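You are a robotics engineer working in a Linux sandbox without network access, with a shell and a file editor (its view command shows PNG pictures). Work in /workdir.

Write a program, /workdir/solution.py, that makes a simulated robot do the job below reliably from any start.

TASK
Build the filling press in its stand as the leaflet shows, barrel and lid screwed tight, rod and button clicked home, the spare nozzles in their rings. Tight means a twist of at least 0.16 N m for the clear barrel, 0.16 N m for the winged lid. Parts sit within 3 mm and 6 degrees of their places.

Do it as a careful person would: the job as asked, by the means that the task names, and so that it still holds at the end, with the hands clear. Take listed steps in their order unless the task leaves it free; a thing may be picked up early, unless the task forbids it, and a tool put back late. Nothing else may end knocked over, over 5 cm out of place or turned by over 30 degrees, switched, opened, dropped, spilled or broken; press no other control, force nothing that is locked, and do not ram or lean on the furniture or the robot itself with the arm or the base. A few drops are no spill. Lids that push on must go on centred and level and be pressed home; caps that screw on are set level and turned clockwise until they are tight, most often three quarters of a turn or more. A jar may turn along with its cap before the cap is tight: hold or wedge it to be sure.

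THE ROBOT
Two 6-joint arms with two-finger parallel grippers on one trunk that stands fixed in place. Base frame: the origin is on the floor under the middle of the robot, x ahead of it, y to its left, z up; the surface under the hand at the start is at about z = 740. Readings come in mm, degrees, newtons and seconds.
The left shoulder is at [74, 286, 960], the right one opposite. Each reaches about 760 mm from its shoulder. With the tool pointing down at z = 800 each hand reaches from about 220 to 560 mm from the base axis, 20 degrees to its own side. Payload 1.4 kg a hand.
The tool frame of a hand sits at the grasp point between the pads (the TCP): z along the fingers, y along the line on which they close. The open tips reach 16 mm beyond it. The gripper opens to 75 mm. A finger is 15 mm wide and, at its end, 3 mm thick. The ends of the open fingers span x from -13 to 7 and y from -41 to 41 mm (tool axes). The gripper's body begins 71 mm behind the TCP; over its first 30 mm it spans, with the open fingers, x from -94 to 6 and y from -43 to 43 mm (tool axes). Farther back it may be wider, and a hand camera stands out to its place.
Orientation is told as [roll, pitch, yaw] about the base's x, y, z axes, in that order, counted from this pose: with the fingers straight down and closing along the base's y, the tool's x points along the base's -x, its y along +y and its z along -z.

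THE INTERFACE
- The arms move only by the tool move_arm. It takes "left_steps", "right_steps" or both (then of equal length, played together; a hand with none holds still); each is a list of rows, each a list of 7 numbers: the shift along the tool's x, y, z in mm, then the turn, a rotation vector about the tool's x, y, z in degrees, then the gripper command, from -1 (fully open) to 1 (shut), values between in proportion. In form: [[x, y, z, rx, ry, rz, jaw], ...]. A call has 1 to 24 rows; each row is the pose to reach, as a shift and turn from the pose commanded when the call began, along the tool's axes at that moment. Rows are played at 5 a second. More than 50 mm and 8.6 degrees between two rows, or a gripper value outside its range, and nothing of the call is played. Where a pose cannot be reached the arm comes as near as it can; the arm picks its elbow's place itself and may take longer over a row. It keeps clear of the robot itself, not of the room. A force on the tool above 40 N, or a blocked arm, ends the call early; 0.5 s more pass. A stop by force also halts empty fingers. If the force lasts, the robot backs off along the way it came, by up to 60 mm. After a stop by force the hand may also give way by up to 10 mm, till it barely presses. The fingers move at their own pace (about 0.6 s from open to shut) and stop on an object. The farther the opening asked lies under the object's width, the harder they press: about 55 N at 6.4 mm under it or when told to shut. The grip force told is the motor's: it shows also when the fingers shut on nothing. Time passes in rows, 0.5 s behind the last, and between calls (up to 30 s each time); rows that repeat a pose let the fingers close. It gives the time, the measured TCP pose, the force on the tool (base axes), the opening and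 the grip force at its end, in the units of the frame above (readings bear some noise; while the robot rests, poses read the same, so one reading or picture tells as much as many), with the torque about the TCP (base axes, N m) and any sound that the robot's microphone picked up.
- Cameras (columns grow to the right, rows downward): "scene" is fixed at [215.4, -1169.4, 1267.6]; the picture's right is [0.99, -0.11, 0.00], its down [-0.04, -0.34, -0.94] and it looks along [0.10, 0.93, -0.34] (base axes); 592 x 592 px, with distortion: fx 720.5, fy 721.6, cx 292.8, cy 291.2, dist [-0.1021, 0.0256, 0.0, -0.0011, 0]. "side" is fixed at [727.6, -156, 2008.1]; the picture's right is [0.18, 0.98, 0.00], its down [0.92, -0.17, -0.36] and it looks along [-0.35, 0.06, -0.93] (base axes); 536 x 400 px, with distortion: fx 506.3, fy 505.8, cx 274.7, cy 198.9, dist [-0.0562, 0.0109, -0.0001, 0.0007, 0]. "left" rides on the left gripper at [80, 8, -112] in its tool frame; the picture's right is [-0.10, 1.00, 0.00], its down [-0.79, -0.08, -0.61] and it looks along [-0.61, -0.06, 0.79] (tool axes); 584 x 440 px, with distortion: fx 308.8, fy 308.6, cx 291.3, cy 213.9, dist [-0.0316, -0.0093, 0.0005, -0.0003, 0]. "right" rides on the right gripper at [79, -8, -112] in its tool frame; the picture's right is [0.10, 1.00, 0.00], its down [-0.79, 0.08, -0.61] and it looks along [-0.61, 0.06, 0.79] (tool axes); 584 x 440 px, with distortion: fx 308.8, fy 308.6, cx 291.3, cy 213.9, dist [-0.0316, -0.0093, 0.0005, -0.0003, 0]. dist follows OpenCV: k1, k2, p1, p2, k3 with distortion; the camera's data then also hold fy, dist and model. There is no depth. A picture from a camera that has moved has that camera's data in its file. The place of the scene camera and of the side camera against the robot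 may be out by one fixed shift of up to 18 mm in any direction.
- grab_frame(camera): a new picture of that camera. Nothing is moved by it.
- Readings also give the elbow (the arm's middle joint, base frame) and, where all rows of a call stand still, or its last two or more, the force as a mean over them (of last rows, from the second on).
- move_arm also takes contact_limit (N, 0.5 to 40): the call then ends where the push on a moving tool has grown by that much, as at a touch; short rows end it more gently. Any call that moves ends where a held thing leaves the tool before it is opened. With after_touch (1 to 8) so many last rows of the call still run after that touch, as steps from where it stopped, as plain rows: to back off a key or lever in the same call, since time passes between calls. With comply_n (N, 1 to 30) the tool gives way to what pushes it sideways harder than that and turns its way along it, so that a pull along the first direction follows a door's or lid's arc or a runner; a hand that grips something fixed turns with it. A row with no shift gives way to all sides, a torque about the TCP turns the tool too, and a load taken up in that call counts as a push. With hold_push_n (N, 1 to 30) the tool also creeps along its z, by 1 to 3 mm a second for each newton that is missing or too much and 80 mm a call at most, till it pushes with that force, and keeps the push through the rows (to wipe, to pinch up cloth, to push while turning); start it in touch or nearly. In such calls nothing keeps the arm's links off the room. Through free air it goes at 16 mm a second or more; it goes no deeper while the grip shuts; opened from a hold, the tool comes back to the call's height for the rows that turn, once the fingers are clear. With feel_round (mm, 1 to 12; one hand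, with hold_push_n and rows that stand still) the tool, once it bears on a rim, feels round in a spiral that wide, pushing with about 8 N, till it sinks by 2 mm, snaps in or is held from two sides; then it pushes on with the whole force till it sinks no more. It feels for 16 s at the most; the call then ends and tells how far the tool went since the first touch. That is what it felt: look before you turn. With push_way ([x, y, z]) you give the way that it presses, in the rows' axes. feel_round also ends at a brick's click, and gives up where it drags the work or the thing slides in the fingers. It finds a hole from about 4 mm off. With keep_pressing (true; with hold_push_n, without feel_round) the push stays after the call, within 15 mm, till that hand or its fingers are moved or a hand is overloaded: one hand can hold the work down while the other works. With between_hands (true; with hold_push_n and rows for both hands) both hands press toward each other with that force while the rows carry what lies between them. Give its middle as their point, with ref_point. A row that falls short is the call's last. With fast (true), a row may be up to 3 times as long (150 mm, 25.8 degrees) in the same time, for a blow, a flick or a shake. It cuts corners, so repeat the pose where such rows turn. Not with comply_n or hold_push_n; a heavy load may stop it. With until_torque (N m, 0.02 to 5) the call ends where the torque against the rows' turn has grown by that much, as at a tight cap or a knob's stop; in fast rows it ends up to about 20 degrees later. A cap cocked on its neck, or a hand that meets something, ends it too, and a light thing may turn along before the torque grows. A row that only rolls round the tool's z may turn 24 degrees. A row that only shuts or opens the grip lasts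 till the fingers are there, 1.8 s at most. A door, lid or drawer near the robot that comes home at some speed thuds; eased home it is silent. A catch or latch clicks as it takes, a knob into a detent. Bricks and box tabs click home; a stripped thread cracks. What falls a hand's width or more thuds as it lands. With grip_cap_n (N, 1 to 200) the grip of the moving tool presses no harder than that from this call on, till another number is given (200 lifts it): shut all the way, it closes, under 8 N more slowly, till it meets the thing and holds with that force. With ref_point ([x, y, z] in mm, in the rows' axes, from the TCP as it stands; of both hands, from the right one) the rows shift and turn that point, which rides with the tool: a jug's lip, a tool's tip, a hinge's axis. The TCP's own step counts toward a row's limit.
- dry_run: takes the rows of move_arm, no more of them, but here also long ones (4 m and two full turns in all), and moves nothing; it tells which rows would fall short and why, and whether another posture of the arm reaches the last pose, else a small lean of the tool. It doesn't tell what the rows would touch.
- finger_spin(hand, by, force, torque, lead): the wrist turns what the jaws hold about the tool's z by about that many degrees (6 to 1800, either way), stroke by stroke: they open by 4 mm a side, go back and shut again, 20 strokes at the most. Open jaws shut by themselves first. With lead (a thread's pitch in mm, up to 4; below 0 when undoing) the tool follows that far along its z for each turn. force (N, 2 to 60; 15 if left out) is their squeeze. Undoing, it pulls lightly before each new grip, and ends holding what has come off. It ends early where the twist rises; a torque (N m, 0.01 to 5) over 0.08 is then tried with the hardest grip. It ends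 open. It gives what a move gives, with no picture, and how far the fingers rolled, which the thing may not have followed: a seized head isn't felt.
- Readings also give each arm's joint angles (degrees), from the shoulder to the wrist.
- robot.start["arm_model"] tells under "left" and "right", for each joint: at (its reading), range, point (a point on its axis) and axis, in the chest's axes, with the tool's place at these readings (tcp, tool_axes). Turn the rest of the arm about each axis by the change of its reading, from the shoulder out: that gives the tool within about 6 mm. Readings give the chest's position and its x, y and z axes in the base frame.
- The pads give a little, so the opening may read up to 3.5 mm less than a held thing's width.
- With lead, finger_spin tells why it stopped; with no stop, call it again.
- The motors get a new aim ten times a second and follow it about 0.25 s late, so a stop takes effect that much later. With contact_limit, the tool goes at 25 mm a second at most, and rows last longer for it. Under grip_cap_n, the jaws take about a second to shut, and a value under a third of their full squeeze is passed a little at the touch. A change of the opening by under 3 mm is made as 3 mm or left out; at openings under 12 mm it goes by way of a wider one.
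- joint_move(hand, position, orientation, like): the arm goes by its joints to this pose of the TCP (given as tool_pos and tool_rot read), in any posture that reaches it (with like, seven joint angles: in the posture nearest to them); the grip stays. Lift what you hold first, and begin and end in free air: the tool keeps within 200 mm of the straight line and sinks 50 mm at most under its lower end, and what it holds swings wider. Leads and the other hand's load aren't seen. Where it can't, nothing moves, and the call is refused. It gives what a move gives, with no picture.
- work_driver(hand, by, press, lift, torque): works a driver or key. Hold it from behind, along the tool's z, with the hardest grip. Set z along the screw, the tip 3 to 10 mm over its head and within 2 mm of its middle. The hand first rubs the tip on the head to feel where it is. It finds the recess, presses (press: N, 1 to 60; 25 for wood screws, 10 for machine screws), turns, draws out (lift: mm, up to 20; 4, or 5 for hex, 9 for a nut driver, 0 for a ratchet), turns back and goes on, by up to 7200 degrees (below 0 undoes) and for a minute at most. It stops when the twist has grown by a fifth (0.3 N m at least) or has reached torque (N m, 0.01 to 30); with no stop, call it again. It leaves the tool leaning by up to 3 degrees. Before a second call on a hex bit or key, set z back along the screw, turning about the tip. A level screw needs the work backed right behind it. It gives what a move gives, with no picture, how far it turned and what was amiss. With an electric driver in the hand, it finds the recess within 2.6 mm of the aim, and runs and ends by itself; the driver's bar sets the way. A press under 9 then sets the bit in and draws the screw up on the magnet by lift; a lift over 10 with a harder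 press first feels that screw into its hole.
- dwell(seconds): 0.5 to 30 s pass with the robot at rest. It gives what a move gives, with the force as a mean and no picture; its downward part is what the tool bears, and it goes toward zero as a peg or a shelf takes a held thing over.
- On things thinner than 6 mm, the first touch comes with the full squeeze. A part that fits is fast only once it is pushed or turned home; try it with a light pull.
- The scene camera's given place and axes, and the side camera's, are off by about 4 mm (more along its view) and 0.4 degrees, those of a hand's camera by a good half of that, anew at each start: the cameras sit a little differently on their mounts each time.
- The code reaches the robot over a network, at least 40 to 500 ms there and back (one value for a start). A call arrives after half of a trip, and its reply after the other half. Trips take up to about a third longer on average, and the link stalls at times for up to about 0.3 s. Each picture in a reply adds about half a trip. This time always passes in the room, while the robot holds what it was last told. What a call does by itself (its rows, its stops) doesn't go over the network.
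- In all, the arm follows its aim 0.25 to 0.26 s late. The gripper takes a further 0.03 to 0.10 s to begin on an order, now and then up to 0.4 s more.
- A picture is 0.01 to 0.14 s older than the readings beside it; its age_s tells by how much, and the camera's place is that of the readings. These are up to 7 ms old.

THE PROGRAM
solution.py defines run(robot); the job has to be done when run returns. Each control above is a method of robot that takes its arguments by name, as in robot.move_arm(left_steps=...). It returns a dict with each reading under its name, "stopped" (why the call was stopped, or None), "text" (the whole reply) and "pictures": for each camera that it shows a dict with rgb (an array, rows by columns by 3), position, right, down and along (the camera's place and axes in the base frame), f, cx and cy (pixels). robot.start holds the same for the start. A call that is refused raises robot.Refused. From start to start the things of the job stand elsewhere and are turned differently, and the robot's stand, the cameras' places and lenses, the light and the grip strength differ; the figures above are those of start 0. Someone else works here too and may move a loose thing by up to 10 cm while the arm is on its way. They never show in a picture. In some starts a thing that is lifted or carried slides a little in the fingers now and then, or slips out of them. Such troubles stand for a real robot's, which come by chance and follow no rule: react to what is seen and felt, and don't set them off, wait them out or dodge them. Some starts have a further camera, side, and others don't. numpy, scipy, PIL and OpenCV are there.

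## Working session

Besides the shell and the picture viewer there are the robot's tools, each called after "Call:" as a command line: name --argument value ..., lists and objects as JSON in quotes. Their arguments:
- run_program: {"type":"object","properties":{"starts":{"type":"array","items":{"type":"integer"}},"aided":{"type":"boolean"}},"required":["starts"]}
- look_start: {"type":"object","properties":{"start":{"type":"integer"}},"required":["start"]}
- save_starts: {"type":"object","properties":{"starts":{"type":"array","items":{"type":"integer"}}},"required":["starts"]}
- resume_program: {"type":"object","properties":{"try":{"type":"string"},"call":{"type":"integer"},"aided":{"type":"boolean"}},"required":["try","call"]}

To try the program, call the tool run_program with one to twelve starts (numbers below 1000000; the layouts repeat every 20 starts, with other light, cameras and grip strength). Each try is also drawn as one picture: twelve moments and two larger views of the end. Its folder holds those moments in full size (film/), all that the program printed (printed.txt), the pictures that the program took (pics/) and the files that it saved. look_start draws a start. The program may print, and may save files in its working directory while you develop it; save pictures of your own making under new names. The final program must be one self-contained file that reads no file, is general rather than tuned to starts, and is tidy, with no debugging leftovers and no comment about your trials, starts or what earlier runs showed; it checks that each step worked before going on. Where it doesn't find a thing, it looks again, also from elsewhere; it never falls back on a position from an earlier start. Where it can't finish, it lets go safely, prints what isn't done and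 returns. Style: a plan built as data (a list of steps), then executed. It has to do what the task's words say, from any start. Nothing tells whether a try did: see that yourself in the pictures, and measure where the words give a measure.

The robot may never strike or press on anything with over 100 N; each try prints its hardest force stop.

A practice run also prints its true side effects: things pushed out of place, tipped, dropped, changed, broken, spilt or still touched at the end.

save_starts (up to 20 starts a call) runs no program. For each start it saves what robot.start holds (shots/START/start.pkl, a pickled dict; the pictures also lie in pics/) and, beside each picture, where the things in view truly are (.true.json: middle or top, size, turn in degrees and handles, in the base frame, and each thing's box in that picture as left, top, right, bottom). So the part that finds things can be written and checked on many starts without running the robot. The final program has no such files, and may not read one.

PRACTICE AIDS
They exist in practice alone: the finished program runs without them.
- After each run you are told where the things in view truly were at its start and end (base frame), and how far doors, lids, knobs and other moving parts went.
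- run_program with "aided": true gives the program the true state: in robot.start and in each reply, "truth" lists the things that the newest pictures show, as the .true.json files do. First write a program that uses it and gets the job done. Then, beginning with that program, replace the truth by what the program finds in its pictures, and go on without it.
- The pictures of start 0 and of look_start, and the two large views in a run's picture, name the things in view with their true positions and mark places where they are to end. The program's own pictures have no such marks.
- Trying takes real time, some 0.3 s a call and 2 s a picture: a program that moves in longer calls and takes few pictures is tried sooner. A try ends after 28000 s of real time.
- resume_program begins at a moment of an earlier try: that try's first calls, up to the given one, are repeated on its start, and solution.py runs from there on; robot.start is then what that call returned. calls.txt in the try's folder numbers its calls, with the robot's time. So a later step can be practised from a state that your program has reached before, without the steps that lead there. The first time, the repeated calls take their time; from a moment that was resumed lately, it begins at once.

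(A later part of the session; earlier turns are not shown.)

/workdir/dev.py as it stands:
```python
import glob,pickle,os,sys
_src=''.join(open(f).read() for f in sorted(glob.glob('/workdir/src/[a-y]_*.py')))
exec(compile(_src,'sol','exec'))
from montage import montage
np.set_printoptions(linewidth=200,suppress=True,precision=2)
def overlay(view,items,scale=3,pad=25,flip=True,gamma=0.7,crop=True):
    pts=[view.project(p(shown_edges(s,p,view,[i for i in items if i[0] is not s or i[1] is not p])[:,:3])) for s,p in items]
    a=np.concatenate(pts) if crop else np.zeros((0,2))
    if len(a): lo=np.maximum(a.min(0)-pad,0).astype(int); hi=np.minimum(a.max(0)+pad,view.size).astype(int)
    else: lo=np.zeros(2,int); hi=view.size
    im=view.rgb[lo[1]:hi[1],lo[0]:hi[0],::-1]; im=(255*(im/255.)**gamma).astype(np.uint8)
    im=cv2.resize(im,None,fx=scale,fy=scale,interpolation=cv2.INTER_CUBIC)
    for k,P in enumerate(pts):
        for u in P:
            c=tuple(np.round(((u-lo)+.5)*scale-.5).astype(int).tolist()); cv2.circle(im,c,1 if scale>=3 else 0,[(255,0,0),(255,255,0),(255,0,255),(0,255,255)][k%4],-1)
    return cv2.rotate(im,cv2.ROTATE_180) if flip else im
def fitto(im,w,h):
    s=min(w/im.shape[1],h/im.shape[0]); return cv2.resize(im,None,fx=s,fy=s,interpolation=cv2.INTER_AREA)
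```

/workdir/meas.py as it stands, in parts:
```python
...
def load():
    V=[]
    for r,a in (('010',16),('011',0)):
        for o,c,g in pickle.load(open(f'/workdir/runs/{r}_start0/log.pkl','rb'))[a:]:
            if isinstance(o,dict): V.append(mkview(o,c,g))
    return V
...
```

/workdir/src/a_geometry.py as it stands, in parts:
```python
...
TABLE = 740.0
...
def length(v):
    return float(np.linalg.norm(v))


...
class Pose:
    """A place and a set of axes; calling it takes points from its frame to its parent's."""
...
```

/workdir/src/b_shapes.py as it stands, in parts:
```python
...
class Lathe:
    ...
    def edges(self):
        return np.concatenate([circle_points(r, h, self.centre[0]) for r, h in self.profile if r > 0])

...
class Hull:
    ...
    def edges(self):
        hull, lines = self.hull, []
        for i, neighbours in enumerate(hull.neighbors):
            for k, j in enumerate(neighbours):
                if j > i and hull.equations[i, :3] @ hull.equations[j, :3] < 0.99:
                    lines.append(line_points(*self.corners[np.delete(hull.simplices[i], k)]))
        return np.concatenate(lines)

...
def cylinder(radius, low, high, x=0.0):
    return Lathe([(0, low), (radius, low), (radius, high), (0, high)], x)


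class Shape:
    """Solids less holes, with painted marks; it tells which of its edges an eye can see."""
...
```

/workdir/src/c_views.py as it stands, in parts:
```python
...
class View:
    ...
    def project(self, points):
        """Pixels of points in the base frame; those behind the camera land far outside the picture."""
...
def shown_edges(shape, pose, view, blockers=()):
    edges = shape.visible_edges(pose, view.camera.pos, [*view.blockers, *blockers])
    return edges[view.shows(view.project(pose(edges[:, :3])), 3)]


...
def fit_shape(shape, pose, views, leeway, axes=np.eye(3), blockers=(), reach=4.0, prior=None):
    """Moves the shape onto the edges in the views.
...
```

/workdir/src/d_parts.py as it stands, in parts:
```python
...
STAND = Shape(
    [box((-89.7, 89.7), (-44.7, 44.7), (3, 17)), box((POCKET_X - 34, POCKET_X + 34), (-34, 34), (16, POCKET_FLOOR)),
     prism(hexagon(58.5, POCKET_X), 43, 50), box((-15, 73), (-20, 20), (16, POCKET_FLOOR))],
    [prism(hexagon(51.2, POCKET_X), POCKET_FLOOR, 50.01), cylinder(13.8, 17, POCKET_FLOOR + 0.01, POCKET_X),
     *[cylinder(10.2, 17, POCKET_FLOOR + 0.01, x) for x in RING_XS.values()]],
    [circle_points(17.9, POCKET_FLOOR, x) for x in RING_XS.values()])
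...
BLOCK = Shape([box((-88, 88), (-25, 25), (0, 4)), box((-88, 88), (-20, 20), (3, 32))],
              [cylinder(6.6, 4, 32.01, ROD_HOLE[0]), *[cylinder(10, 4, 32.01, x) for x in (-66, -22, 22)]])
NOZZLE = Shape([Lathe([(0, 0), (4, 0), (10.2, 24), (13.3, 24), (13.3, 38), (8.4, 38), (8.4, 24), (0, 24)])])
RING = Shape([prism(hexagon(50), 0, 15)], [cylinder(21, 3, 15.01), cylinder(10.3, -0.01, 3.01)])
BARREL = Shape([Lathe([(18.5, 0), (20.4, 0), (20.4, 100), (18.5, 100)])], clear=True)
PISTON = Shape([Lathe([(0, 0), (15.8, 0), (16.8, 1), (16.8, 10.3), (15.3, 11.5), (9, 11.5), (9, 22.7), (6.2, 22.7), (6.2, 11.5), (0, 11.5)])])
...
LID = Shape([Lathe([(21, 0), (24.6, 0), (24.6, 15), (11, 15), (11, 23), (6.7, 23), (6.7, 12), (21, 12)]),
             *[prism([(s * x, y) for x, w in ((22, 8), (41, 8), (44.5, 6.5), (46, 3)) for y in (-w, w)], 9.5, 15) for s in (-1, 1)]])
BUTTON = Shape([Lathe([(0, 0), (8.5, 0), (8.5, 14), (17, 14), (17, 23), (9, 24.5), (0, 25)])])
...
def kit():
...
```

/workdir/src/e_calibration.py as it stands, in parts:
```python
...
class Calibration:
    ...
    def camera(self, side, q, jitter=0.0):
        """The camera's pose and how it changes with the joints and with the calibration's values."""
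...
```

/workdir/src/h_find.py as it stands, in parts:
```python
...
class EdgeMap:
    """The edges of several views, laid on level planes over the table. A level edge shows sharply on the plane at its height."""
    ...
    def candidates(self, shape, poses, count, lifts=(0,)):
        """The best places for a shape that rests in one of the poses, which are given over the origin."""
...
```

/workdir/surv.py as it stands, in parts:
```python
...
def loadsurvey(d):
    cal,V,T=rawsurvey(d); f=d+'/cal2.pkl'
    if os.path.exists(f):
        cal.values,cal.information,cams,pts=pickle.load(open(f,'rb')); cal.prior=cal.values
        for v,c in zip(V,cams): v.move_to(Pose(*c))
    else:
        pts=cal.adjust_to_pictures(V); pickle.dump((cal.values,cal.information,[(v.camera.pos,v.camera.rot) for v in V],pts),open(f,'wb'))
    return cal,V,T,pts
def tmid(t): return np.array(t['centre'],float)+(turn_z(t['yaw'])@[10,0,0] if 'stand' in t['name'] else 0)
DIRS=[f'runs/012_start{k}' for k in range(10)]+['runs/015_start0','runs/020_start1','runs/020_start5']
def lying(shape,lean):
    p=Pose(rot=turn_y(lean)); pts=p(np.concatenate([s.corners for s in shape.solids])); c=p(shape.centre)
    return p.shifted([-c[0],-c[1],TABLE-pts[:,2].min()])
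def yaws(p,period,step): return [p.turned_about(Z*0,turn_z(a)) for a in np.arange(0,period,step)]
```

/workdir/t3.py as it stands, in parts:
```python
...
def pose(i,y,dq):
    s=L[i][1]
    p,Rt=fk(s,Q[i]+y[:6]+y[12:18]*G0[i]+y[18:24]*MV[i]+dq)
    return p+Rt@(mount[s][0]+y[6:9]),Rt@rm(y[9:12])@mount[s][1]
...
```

View /workdir/v/lay.png

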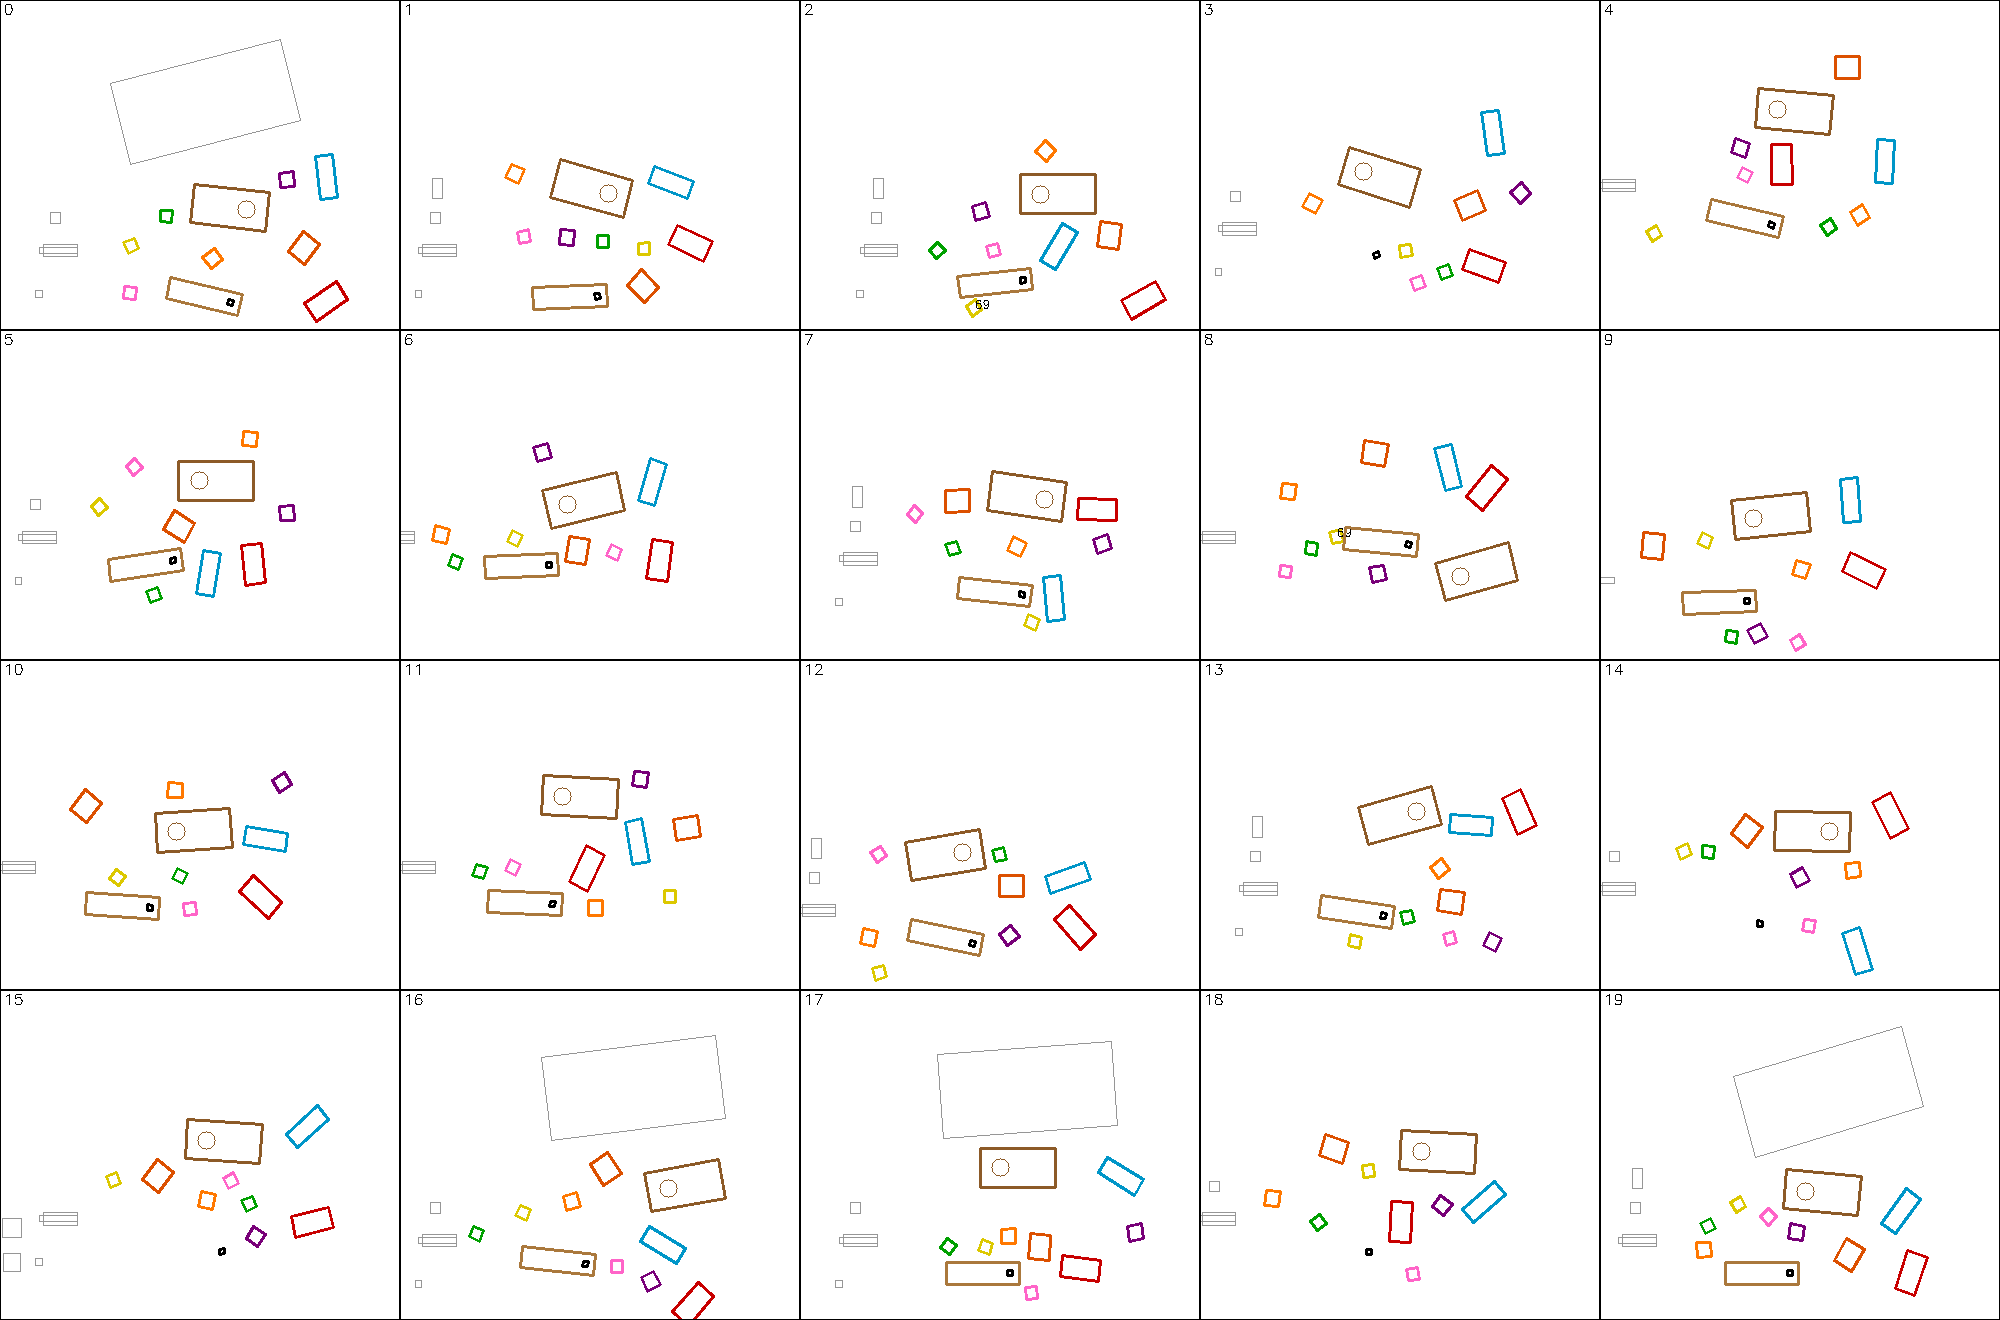

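```bash
cd /workdir && cat > t10.py <<'EOF'
from surv import *
UP=Pose(Z*TABLE)
# fit every thing near truth, cache the poses
for d in DIRS:
    f=d+'/poses.pkl'
    if os.path.exists(f): continue
    cal,V,T,pts=loadsurvey(d); E=EdgeMap(V); out={}
    for name,shape,poses in [('stand',STAND,yaws(UP,360,3)),('block',BLOCK,yaws(UP,360,3)),('ring',RING,yaws(UP,60,6)),('lid',LID,yaws(UP,180,6)),('button',BUTTON,[UP]),('piston',PISTON,[UP]),('green nozzle',NOZZLE,[UP]),('pink nozzle',NOZZLE,[UP]),('yellow nozzle',NOZZLE,[UP] if T['yellow nozzle']['tilt']<30 else yaws(lying(NOZZLE,69),360,10)),('barrel',BARREL,yaws(lying(BARREL,90),180,4))]:
        c=E.candidates(shape,poses,30,(-3,-2,-1,0,1,2)); dist=[length((p(shape.centre)-tmid(T[name]))[:2]) for p,s in c]; k=int(np.argmin(dist))
        t0=time.time(); fit=fit_shape(shape,c[k][0],V,(4,4,4,.3,.3,4)); out[name]=(fit.pose.pos,fit.pose.rot)
        print(f"{name[:4]} {fit.match:.2f} z{fit.pose.pos[2]-poses[0].pos[2]:.0f} {time.time()-t0:.1f}s",end=' | ')
    print(d[-10:],flush=True); pickle.dump(out,open(f,'wb'))
EOF
time python3 t10.py
```

```text
stan 0.73 z-5 2.3s | bloc 0.76 z-3 0.6s | ring 0.86 z-5 0.2s | lid 0.57 z-1 0.2s | butt 0.81 z-4 0.1s | pist 0.74 z-6 0.2s | gree 0.82 z-6 0.1s | pink 0.82 z-3 0.1s | yell 0.81 z-5 0.1s | barr 0.64 z-6 0.2s | 012_start0
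stan 0.79 z-3 2.5s | bloc 0.90 z-1 0.6s | ring 0.88 z-1 0.2s | lid 0.79 z-2 0.3s | butt 0.94 z-3 0.1s | pist 0.82 z-2 0.1s | gree 0.93 z-2 0.1s | pink 0.83 z-2 0.1s | yell 0.89 z-2 0.1s | barr 0.68 z-4 0.2s | 012_start1
stan 0.79 z-9 2.3s | bloc 0.89 z-6 0.6s | ring 0.85 z-8 0.2s | lid 0.73 z-6 0.3s | butt 0.92 z-11 0.1s | pist 0.83 z-8 0.2s | gree 0.89 z-7 0.1s | pink 0.92 z-7 0.1s | yell 0.82 z-5 0.1s | barr 0.70 z-8 0.1s | 012_start2
stan 0.83 z-8 2.4s | bloc 0.89 z-5 0.7s | ring 0.92 z-7 0.2s | lid 0.76 z-5 0.3s | butt 0.90 z-7 0.1s | pist 0.75 z-7 0.1s | gree 0.85 z-5 0.1s | pink 0.90 z-5 0.1s | yell 0.85 z-6 0.1s | barr 0.70 z-9 0.3s | 012_start3
stan 0.77 z-6 2.8s | bloc 0.84 z-3 0.8s | ring 0.89 z-6 0.3s | lid 0.86 z-4 0.4s | butt 0.83 z-2 0.1s | pist 0.86 z-5 0.2s | gree 0.80 z-2 0.1s | pink 0.91 z-4 0.1s | yell 0.75 z-3 0.1s | barr 0.66 z-5 0.2s | 012_start4
stan 0.77 z-11 2.4s | bloc 0.87 z-7 0.6s | ring 0.91 z-9 0.2s | lid 0.76 z-7 0.3s | butt 0.88 z-13 0.1s | pist 0.77 z-10 0.1s | gree 0.87 z-6 0.1s | pink 0.93 z-12 0.1s | yell 0.91 z-10 0.1s | barr 0.72 z-8 0.1s | 012_start5
stan 0.77 z-1 2.4s | bloc 0.87 z0 0.6s | ring 0.79 z0 0.2s | lid 0.73 z0 0.3s | butt 0.93 z-1 0.1s | pist 0.82 z-2 0.2s | gree 0.77 z0 0.1s | pink 0.82 z0 0.1s | yell 0.87 z-1 0.1s | barr 0.68 z-3 0.2s | 012_start6
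stan 0.82 z-5 2.3s | bloc 0.89 z-2 0.6s | ring 0.93 z-5 0.3s | lid 0.82 z-5 0.3s | butt 0.92 z-3 0.1s | pist 0.82 z-3 0.1s | gree 0.93 z-4 0.1s | pink 0.94 z-5 0.1s | yell 0.85 z-1 0.1s | barr 0.69 z-2 0.1s | 012_start7
stan 0.71 z-3 2.1s | bloc 0.84 z-4 0.7s | ring 0.91 z-6 0.3s | lid 0.78 z-5 0.3s | butt 0.83 z-5 0.1s | pist 0.77 z-2 0.1s | gree 0.81 z-4 0.1s | pink 0.79 z-2 0.1s | yell 0.68 z-4 0.1s | barr 0.58 z-7 0.2s | 012_start8
stan 0.81 z-2 2.4s | bloc 0.87 z0 0.6s | ring 0.92 z-1 0.2s | lid 0.81 z-0 0.3s | butt 0.85 z-0 0.1s | pist 0.78 z1 0.1s | gree 0.81 z1 0.1s | pink 0.86 z2 0.1s | yell 0.93 z-2 0.1s | barr 0.72 z-2 0.2s | 012_start9
stan 0.81 z-7 2.1s | bloc 0.86 z-3 0.5s | ring 0.89 z-6 0.2s | lid 0.71 z-2 0.2s | butt 0.90 z-5 0.1s | pist 0.81 z-7 0.2s | gree 0.92 z-7 0.2s | pink 0.91 z-4 0.1s | yell 0.91 z-6 0.1s | barr 0.70 z-7 0.2s | 015_start0
stan 0.82 z-2 2.4s | bloc 0.91 z0 0.5s | ring 0.94 z-0 0.2s | lid 0.85 z-1 0.3s | butt 0.97 z-2 0.1s | pist 0.83 z-0 0.2s | gree 0.92 z-1 0.1s | pink 0.92 z-1 0.1s | yell 0.91 z-1 0.1s | barr 0.72 z-3 0.2s | 020_start1
stan 0.65 z-13 2.6s | bloc 0.91 z-11 0.6s | ring 0.93 z-13 0.3s | lid 0.81 z-11 0.3s | butt 0.50 z-9 0.1s | pist 0.83 z-13 0.2s | gree 0.87 z-9 0.1s | pink 0.40 z-2 0.2s | yell 0.93 z-14 0.2s | barr 0.71 z-12 0.2s | 020_start5
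real	4m14.217s
user	4m19.831s
sys	0m4.483s
```

```bash
cd /workdir && cat > t11.py <<'EOF'
from surv import *
ims=[]
for d in DIRS[:10]:
    cal,V,T,pts=loadsurvey(d); im=np.full((620,400,3),255,np.uint8)
    for p in pts:
        h=np.clip((p[2]-735)/200,0,1); c=tuple(cv2.applyColorMap(np.uint8([[h*255]]),cv2.COLORMAP_JET)[0,0].tolist()) if p[2]>715 else (0,0,0)
        cv2.circle(im,(int(220-p[1]/3),int(380-p[0]/3)),2,c,-1)
        cv2.circle(im,(int(p[0]/3),int(600-(p[2]-700)/2)),1,c,-1)
    cv2.line(im,(0,580),(400,580),(128,128,128)); cv2.rectangle(im,(0,0),(399,619),(0,0,0)); cv2.putText(im,d[-7:],(3,14),0,.5,(0,0,0))
    ims.append(im)
cv2.imwrite('v/pts.png',np.vstack([np.hstack(ims[i:i+5]) for i in (0,5)]))
cal,V,T,pts=loadsurvey(DIRS[11])
ims=[cv2.rotate(cv2.resize(v.rgb[...,::-1],(320,241),interpolation=cv2.INTER_AREA),cv2.ROTATE_180) for v in V]
cv2.imwrite('v/sv.png',np.vstack([np.hstack(ims[i:i+6]) for i in range(0,24,6)]))
EOF
python3 t11.py
```

```text
(no output)
```

View /workdir/v/pts.png

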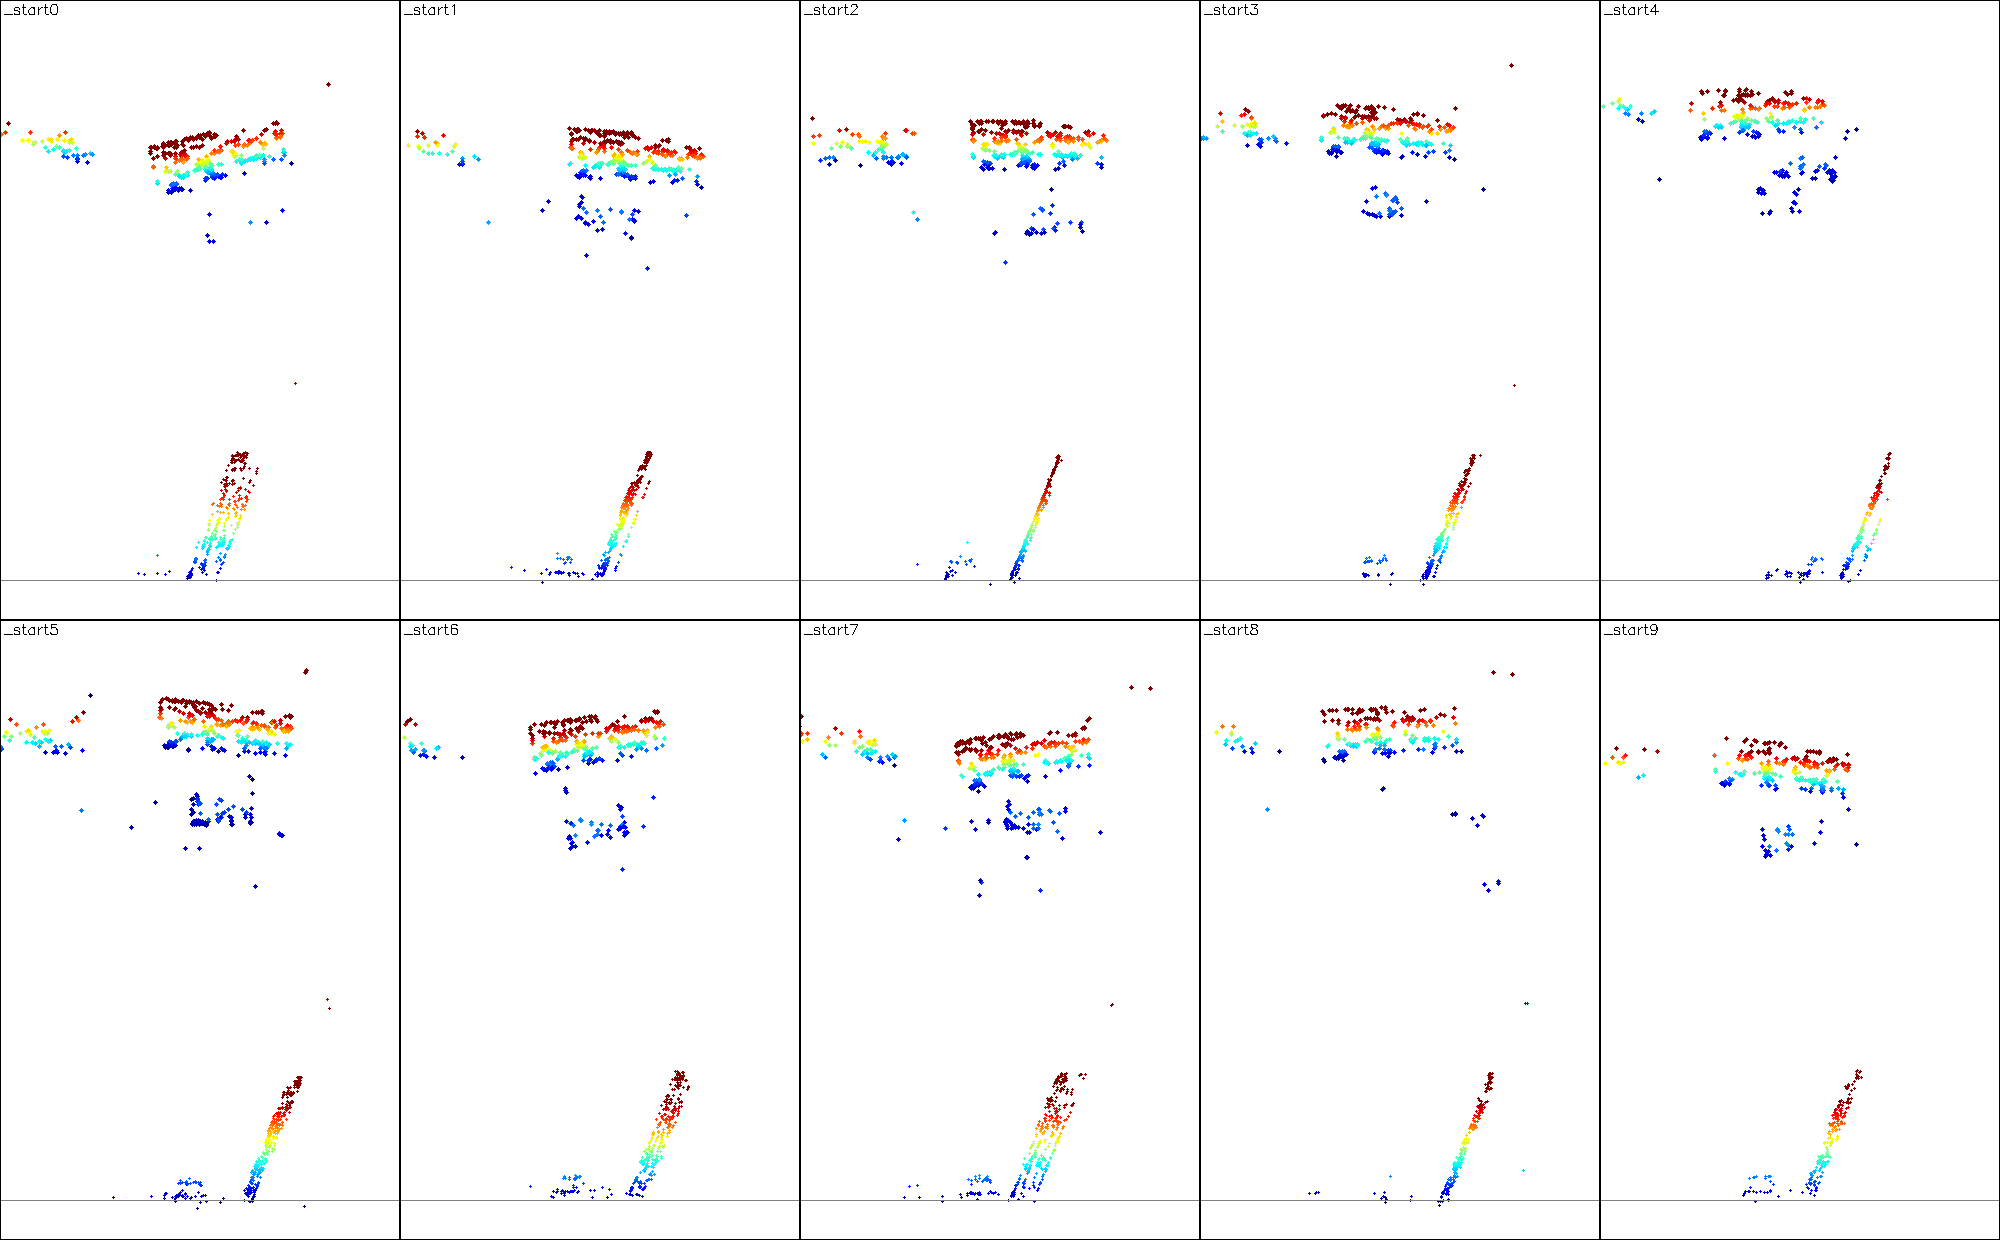

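View /workdir/v/sv.png

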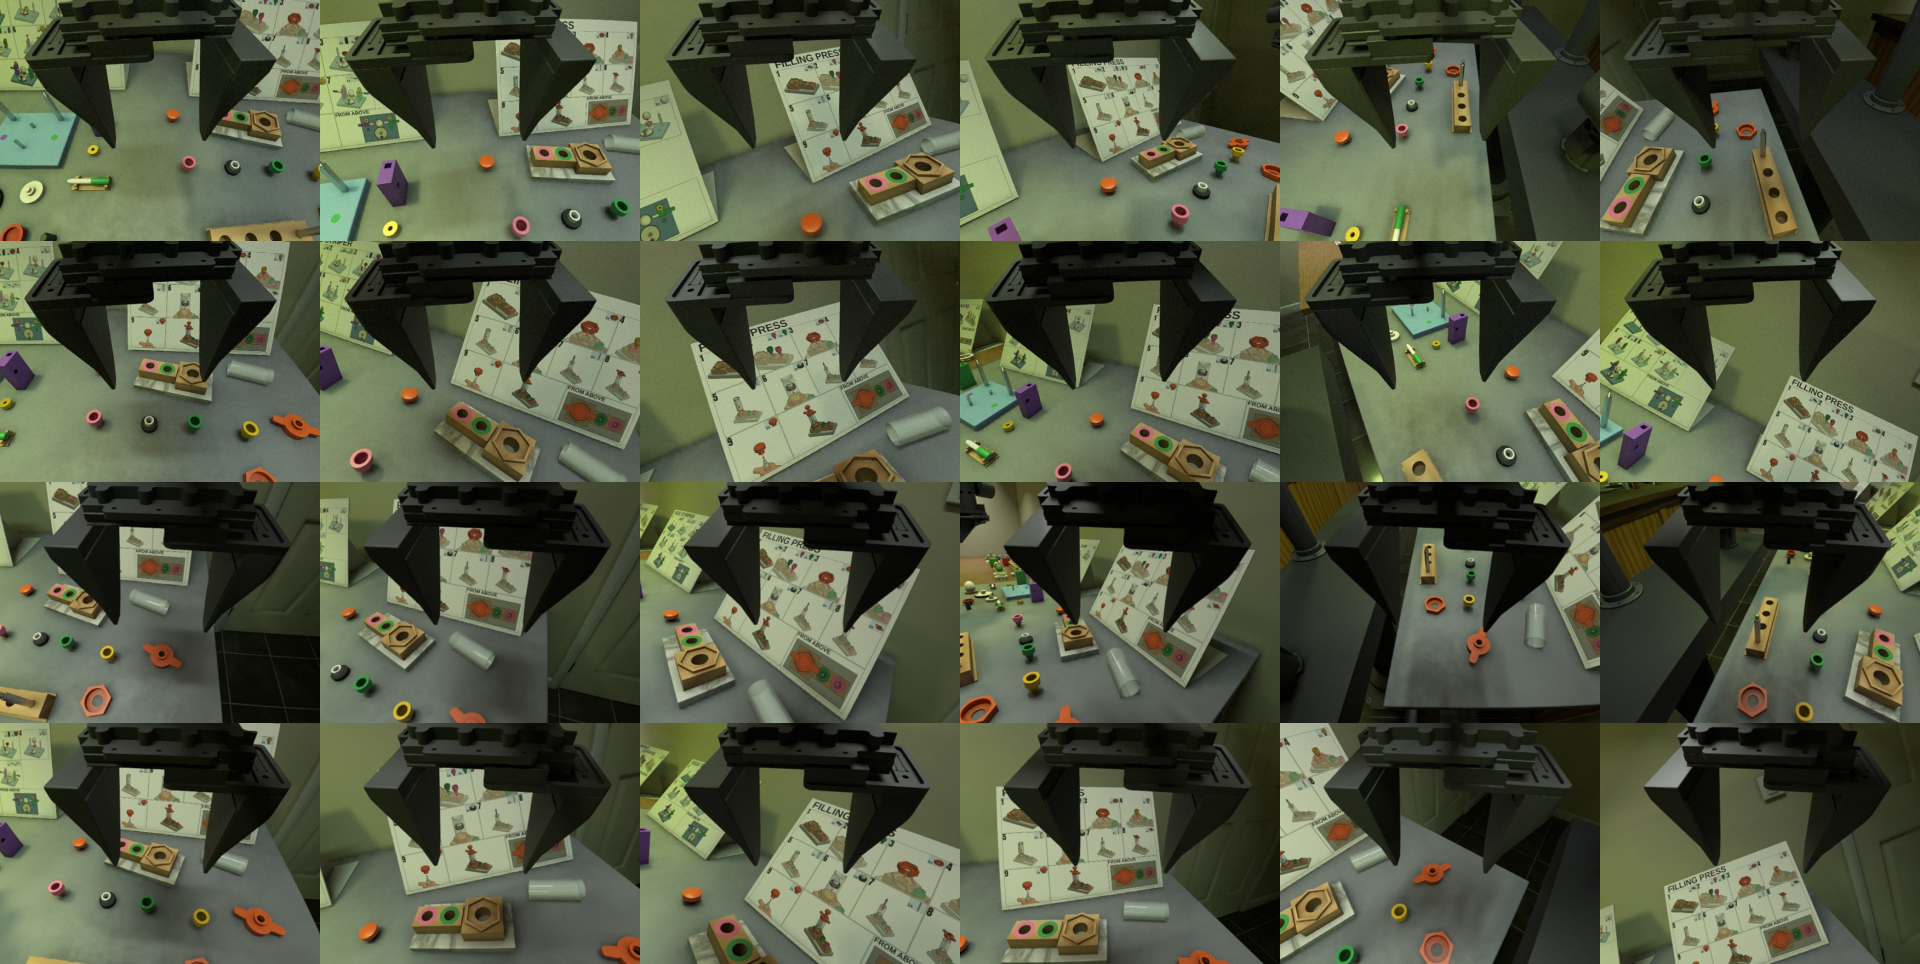

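```bash
cd /workdir && ls runs/020_start1/*.pkl | xargs -n1 basename | tr '\n' ' '; ls runs/016_start0 runs/017_start0 runs/017_start0/pics | tr '\n' ' '; cat > t12.py <<'EOF'
from surv import *
ims=[]
for d in (DIRS[11],DIRS[3],DIRS[8]):
    cal,V,T,pts=loadsurvey(d); P=Pose(*pickle.load(open(d+'/poses.pkl','rb'))['barrel'])
    V=sorted([v for v in V if len(shown_edges(BARREL,P,v))>500],key=lambda v:length(v.camera.pos-P.pos))[:5]
    for v in V:
        a=v.project(P(BARREL.edges[:,:3])); c=((a.min(0)+a.max(0))/2); r=(a.max(0)-a.min(0)).max()/2+8
        im=cv2.getRectSubPix(v.rgb,(int(2*r),int(2*r)),tuple(c.tolist()))[...,::-1].astype(np.float32)
        im=np.clip((im-np.percentile(im,2))/(np.percentile(im,99.5)-np.percentile(im,2)),0,1)*255
        ims.append(cv2.rotate(cv2.resize(im.astype(np.uint8),(380,380),interpolation=cv2.INTER_CUBIC),cv2.ROTATE_180))
    while len(ims)%5: ims.append(ims[0]*0)
cv2.imwrite('v/s.png',np.vstack([np.hstack(ims[i:i+5]) for i in range(0,len(ims),5)]))
EOF
python3 t12.py
```

```text
cal2.pkl poses.pkl survey.pkl v101_measure_pink-nozzle.pkl v107_hand_.pkl v110_hand_.pkl v110_measure_stand.pkl v120_check_pink-nozzle.pkl v120_measure_stand.pkl v124_measure_ring.pkl v132_hand_.pkl v135_hand_.pkl v135_measure_stand.pkl v148_check_ring.pkl v148_measure_stand.pkl v151_measure_yellow-nozzle.pkl v158_hand_.pkl v161_hand_.pkl v161_measure_stand.pkl v171_check_yellow-nozzle.pkl v171_measure_stand.pkl v174_measure_barrel.pkl v180_measure_barrel.pkl v186_measure_barrel.pkl v192_measure_barrel.pkl v200_hand_.pkl v203_hand_.pkl v203_measure_stand.pkl v218_measure_stand.pkl v79_measure_green-nozzle.pkl v86_hand_.pkl v89_hand_.pkl v89_measure_stand.pkl v98_check_green-nozzle.pkl v98_measure_stand.pkl runs/016_start0: calls.txt film film.png pics printed.txt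 solution.py  runs/017_start0: calls.txt film film.png pics printed.txt solution.py  runs/017_start0/pics: 230_right.json 230_right.png 240_right.json 240_right.png 247_right.json 247_right.png 259_right.json 259_right.png 268_right.json 268_right.png 279_right.json 279_right.png 288_right.json 288_right.png 300_right.json 300_right.png 306_right.json 306_right.png 318_right.json 318_right.png 324_right.json 324_right.png 336_right.json 336_right.png 342_right.json 342_right.png Traceback (most recent call last):
  File "/workdir/t12.py", line 12, in <module>
    cv2.imwrite('v/s.png',np.vstack([np.hstack(ims[i:i+5]) for i in range(0,len(ims),5)]))
                          ~~~~~~~~~^^^^^^^^^^^^^^^^^^^^^^^^^^^^^^^^^^^^^^^^^^^^^^^^^^^^^^
    return _nx.concatenate(arrs, 0, dtype=dtype, casting=casting)
           ~~~~~~~~~~~~~~~^^^^^^^^^^^^^^^^^^^^^^^^^^^^^^^^^^^^^^^
ValueError: need at least one array to concatenate
```

View /workdir/v/s.png

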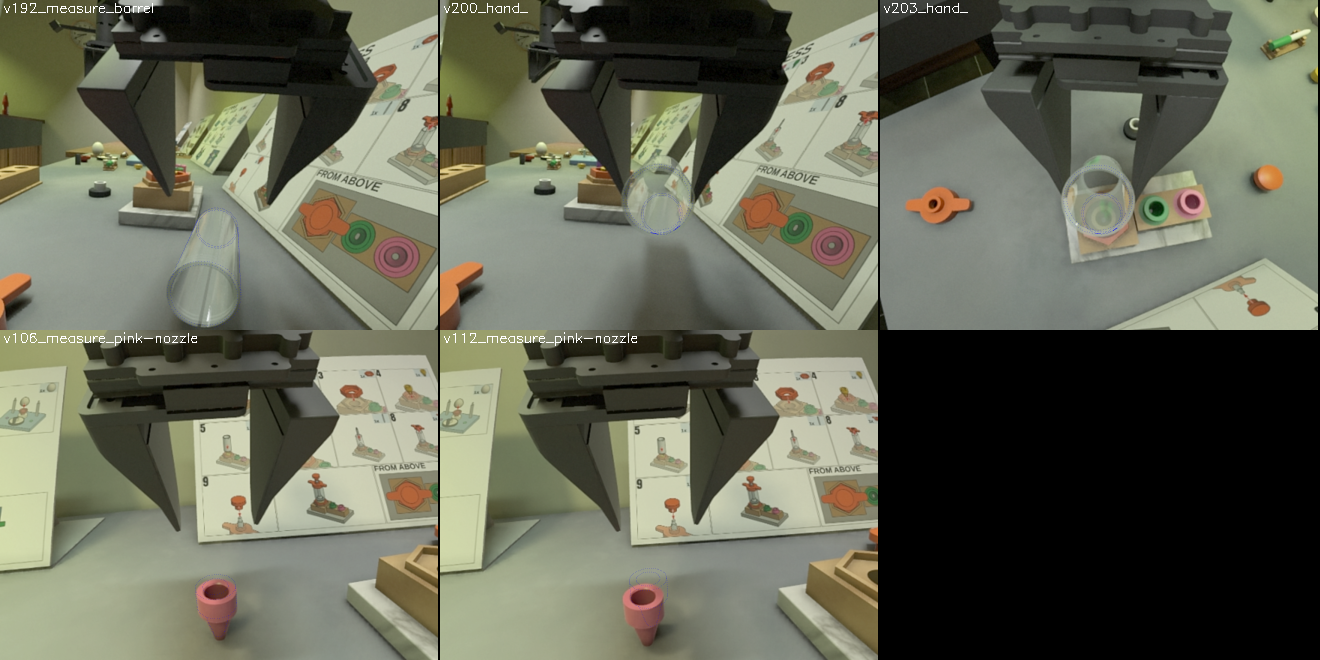

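```bash
cd /workdir && sed -i 's/>500\]/>400]/' t12.py && python3 t12.py
```

```text
(no output)
```

View /workdir/v/s.png

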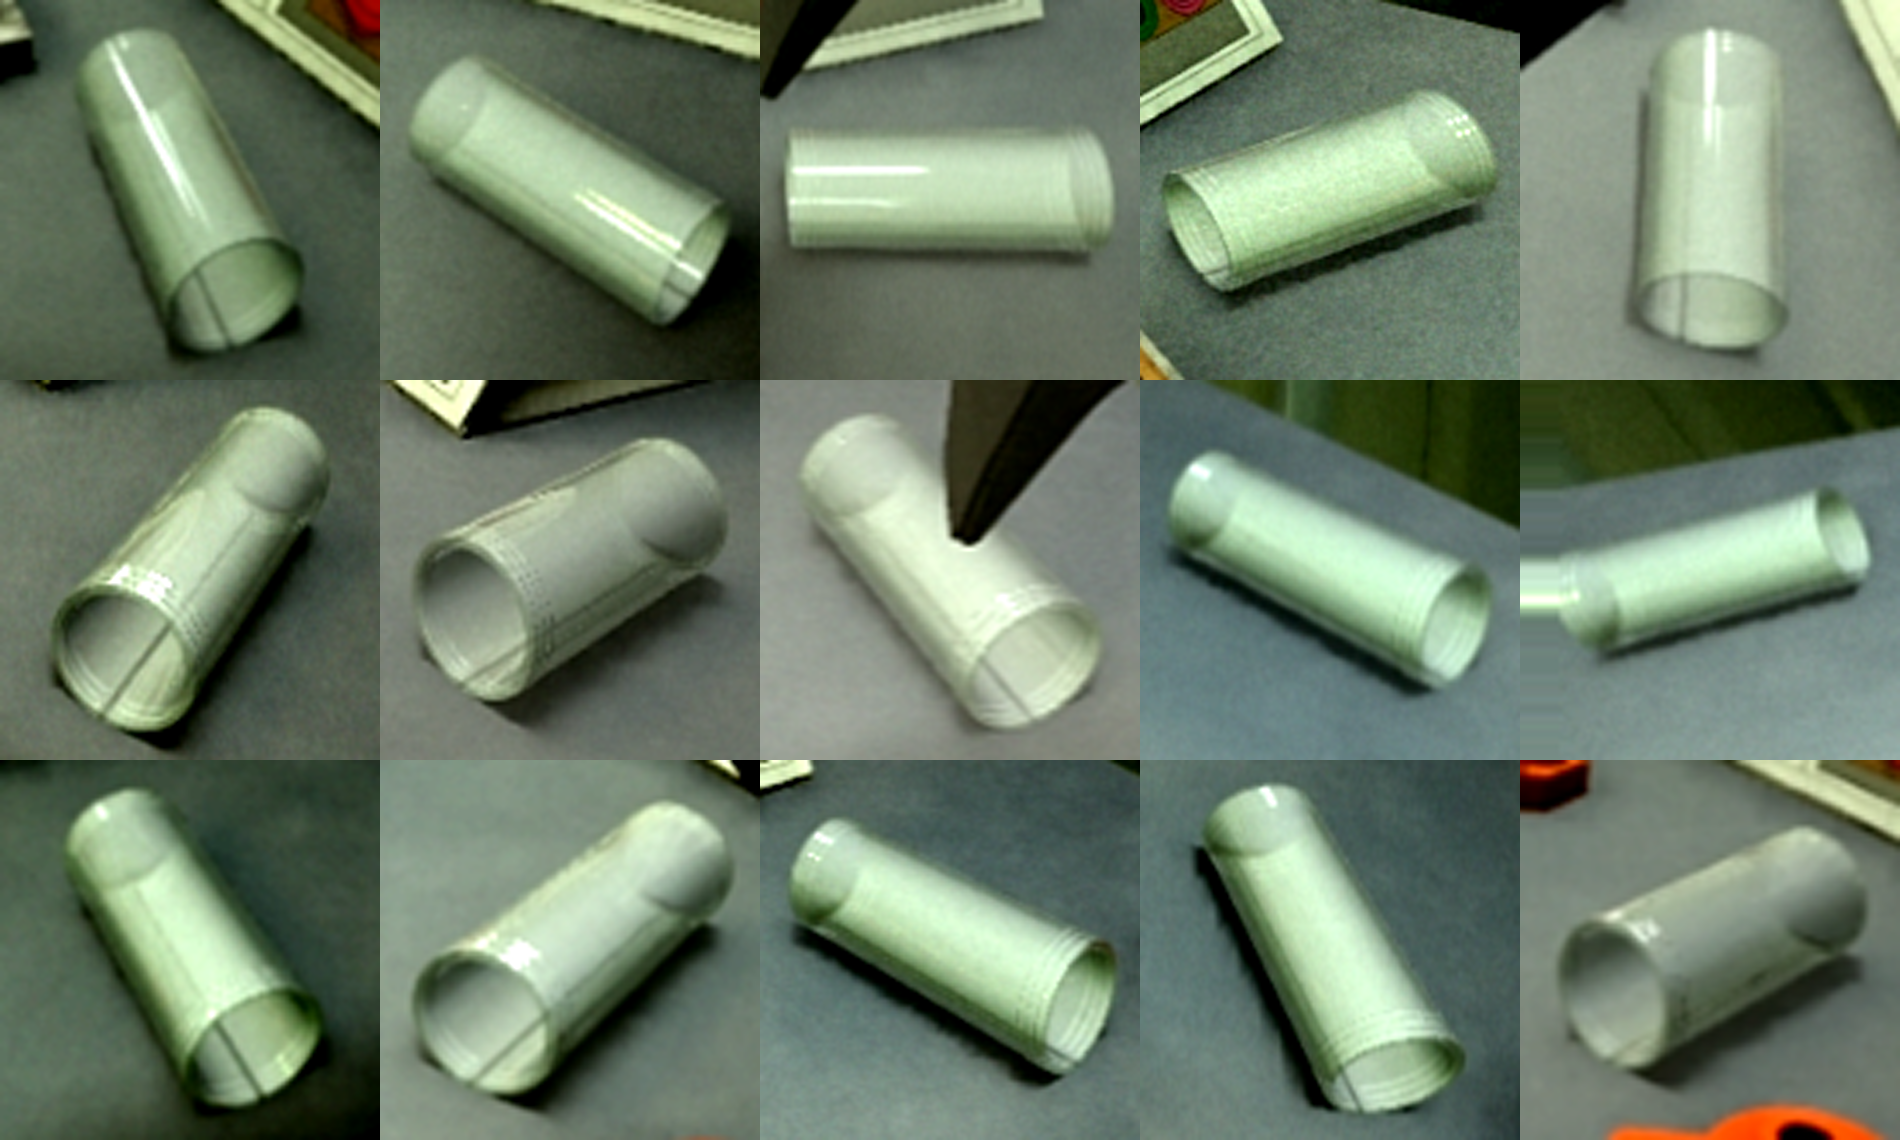

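```bash
cd /workdir && cat > t13.py <<'EOF'
from surv import *
K=kit()
def colour(shape,pose,views):
    out=[]
    for v in views:
        e=shown_edges(shape,pose,v)
        if len(e)<0.25*len(shape.edges) or length(v.camera.pos-pose.pos)>480: continue
        m=np.zeros(v.rgb.shape[:2],np.uint8); cv2.fillConvexPoly(m,cv2.convexHull(v.project(pose(e[:,:3])).astype(np.int32)),1)
        m=cv2.erode(m,np.ones((3,3)))
        if m.sum()<30: continue
        px=v.tone[m>0]; out.append(np.median(px/px.sum(1,keepdims=True),0))
    return np.array(out)
res={}
variants={f'r{r} L{L}':Shape([cylinder(r,(100-L)/2,(100+L)/2)],clear=True) for r,L in ((19.6,100),(20,100),(20.4,100),(20,99),(20,101))}
mv={k:[] for k in variants}
for d in DIRS[:12]:
    cal,V,T,pts=loadsurvey(d); P={k:Pose(*p) for k,p in pickle.load(open(d+'/poses.pkl','rb')).items()}
    for n,p in P.items():
        c=colour(K[n].shape,p,V); res.setdefault(n,[]).append(np.r_[np.median(c,0),c.std(0).max(),len(c)])
    for k,s in variants.items(): mv[k].append(fit_shape(s,P['barrel'],V,(4,4,4,.3,.3,4)).match)
for n,r in res.items():
    r=np.array(r); print(n,'min',r.min(0),'max',r.max(0))
for k,m in mv.items(): print(k,np.array(m),np.mean(m).round(3))
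EOF
python3 t13.py
```

```text
stand min [0.41 0.35 0.21 0.01 7.  ] max [ 0.45  0.37  0.24  0.03 15.  ]
block min [0.42 0.35 0.19 0.   3.  ] max [0.44 0.37 0.22 0.01 9.  ]
ring min [0.51 0.27 0.11 0.   1.  ] max [0.61 0.3  0.19 0.05 9.  ]
lid min [0.54 0.27 0.11 0.01 2.  ] max [0.61 0.29 0.18 0.06 9.  ]
button min [0.55 0.28 0.12 0.01 2.  ] max [ 0.61  0.32  0.15  0.02 11.  ]
piston min [0.33 0.35 0.27 0.01 2.  ] max [0.37 0.38 0.31 0.01 9.  ]
green nozzle min [0.21 0.5  0.21 0.01 2.  ] max [ 0.27  0.55  0.26  0.04 14.  ]
pink nozzle min [0.44 0.25 0.25 0.01 2.  ] max [0.5  0.28 0.29 0.04 9.  ]
yellow nozzle min [0.47 0.41 0.07 0.01 3.  ] max [0.51 0.43 0.11 0.05 9.  ]
barrel min [0.33 0.35 0.29 0.   7.  ] max [ 0.37  0.36  0.32  0.01 13.  ]
r19.6 L100 [0.63 0.69 0.71 0.74 0.65 0.7  0.73 0.71 0.76 0.76 0.69 0.68] 0.704
r20 L100 [0.68 0.72 0.73 0.73 0.7  0.75 0.74 0.75 0.77 0.77 0.71 0.73] 0.732
r20.4 L100 [0.67 0.69 0.73 0.71 0.7  0.73 0.7  0.73 0.73 0.76 0.7  0.73] 0.715
r20 L99 [0.67 0.75 0.71 0.74 0.69 0.67 0.76 0.75 0.76 0.76 0.71 0.73] 0.724
r20 L101 [0.67 0.66 0.72 0.72 0.66 0.73 0.7  0.72 0.76 0.77 0.7  0.69] 0.709
```

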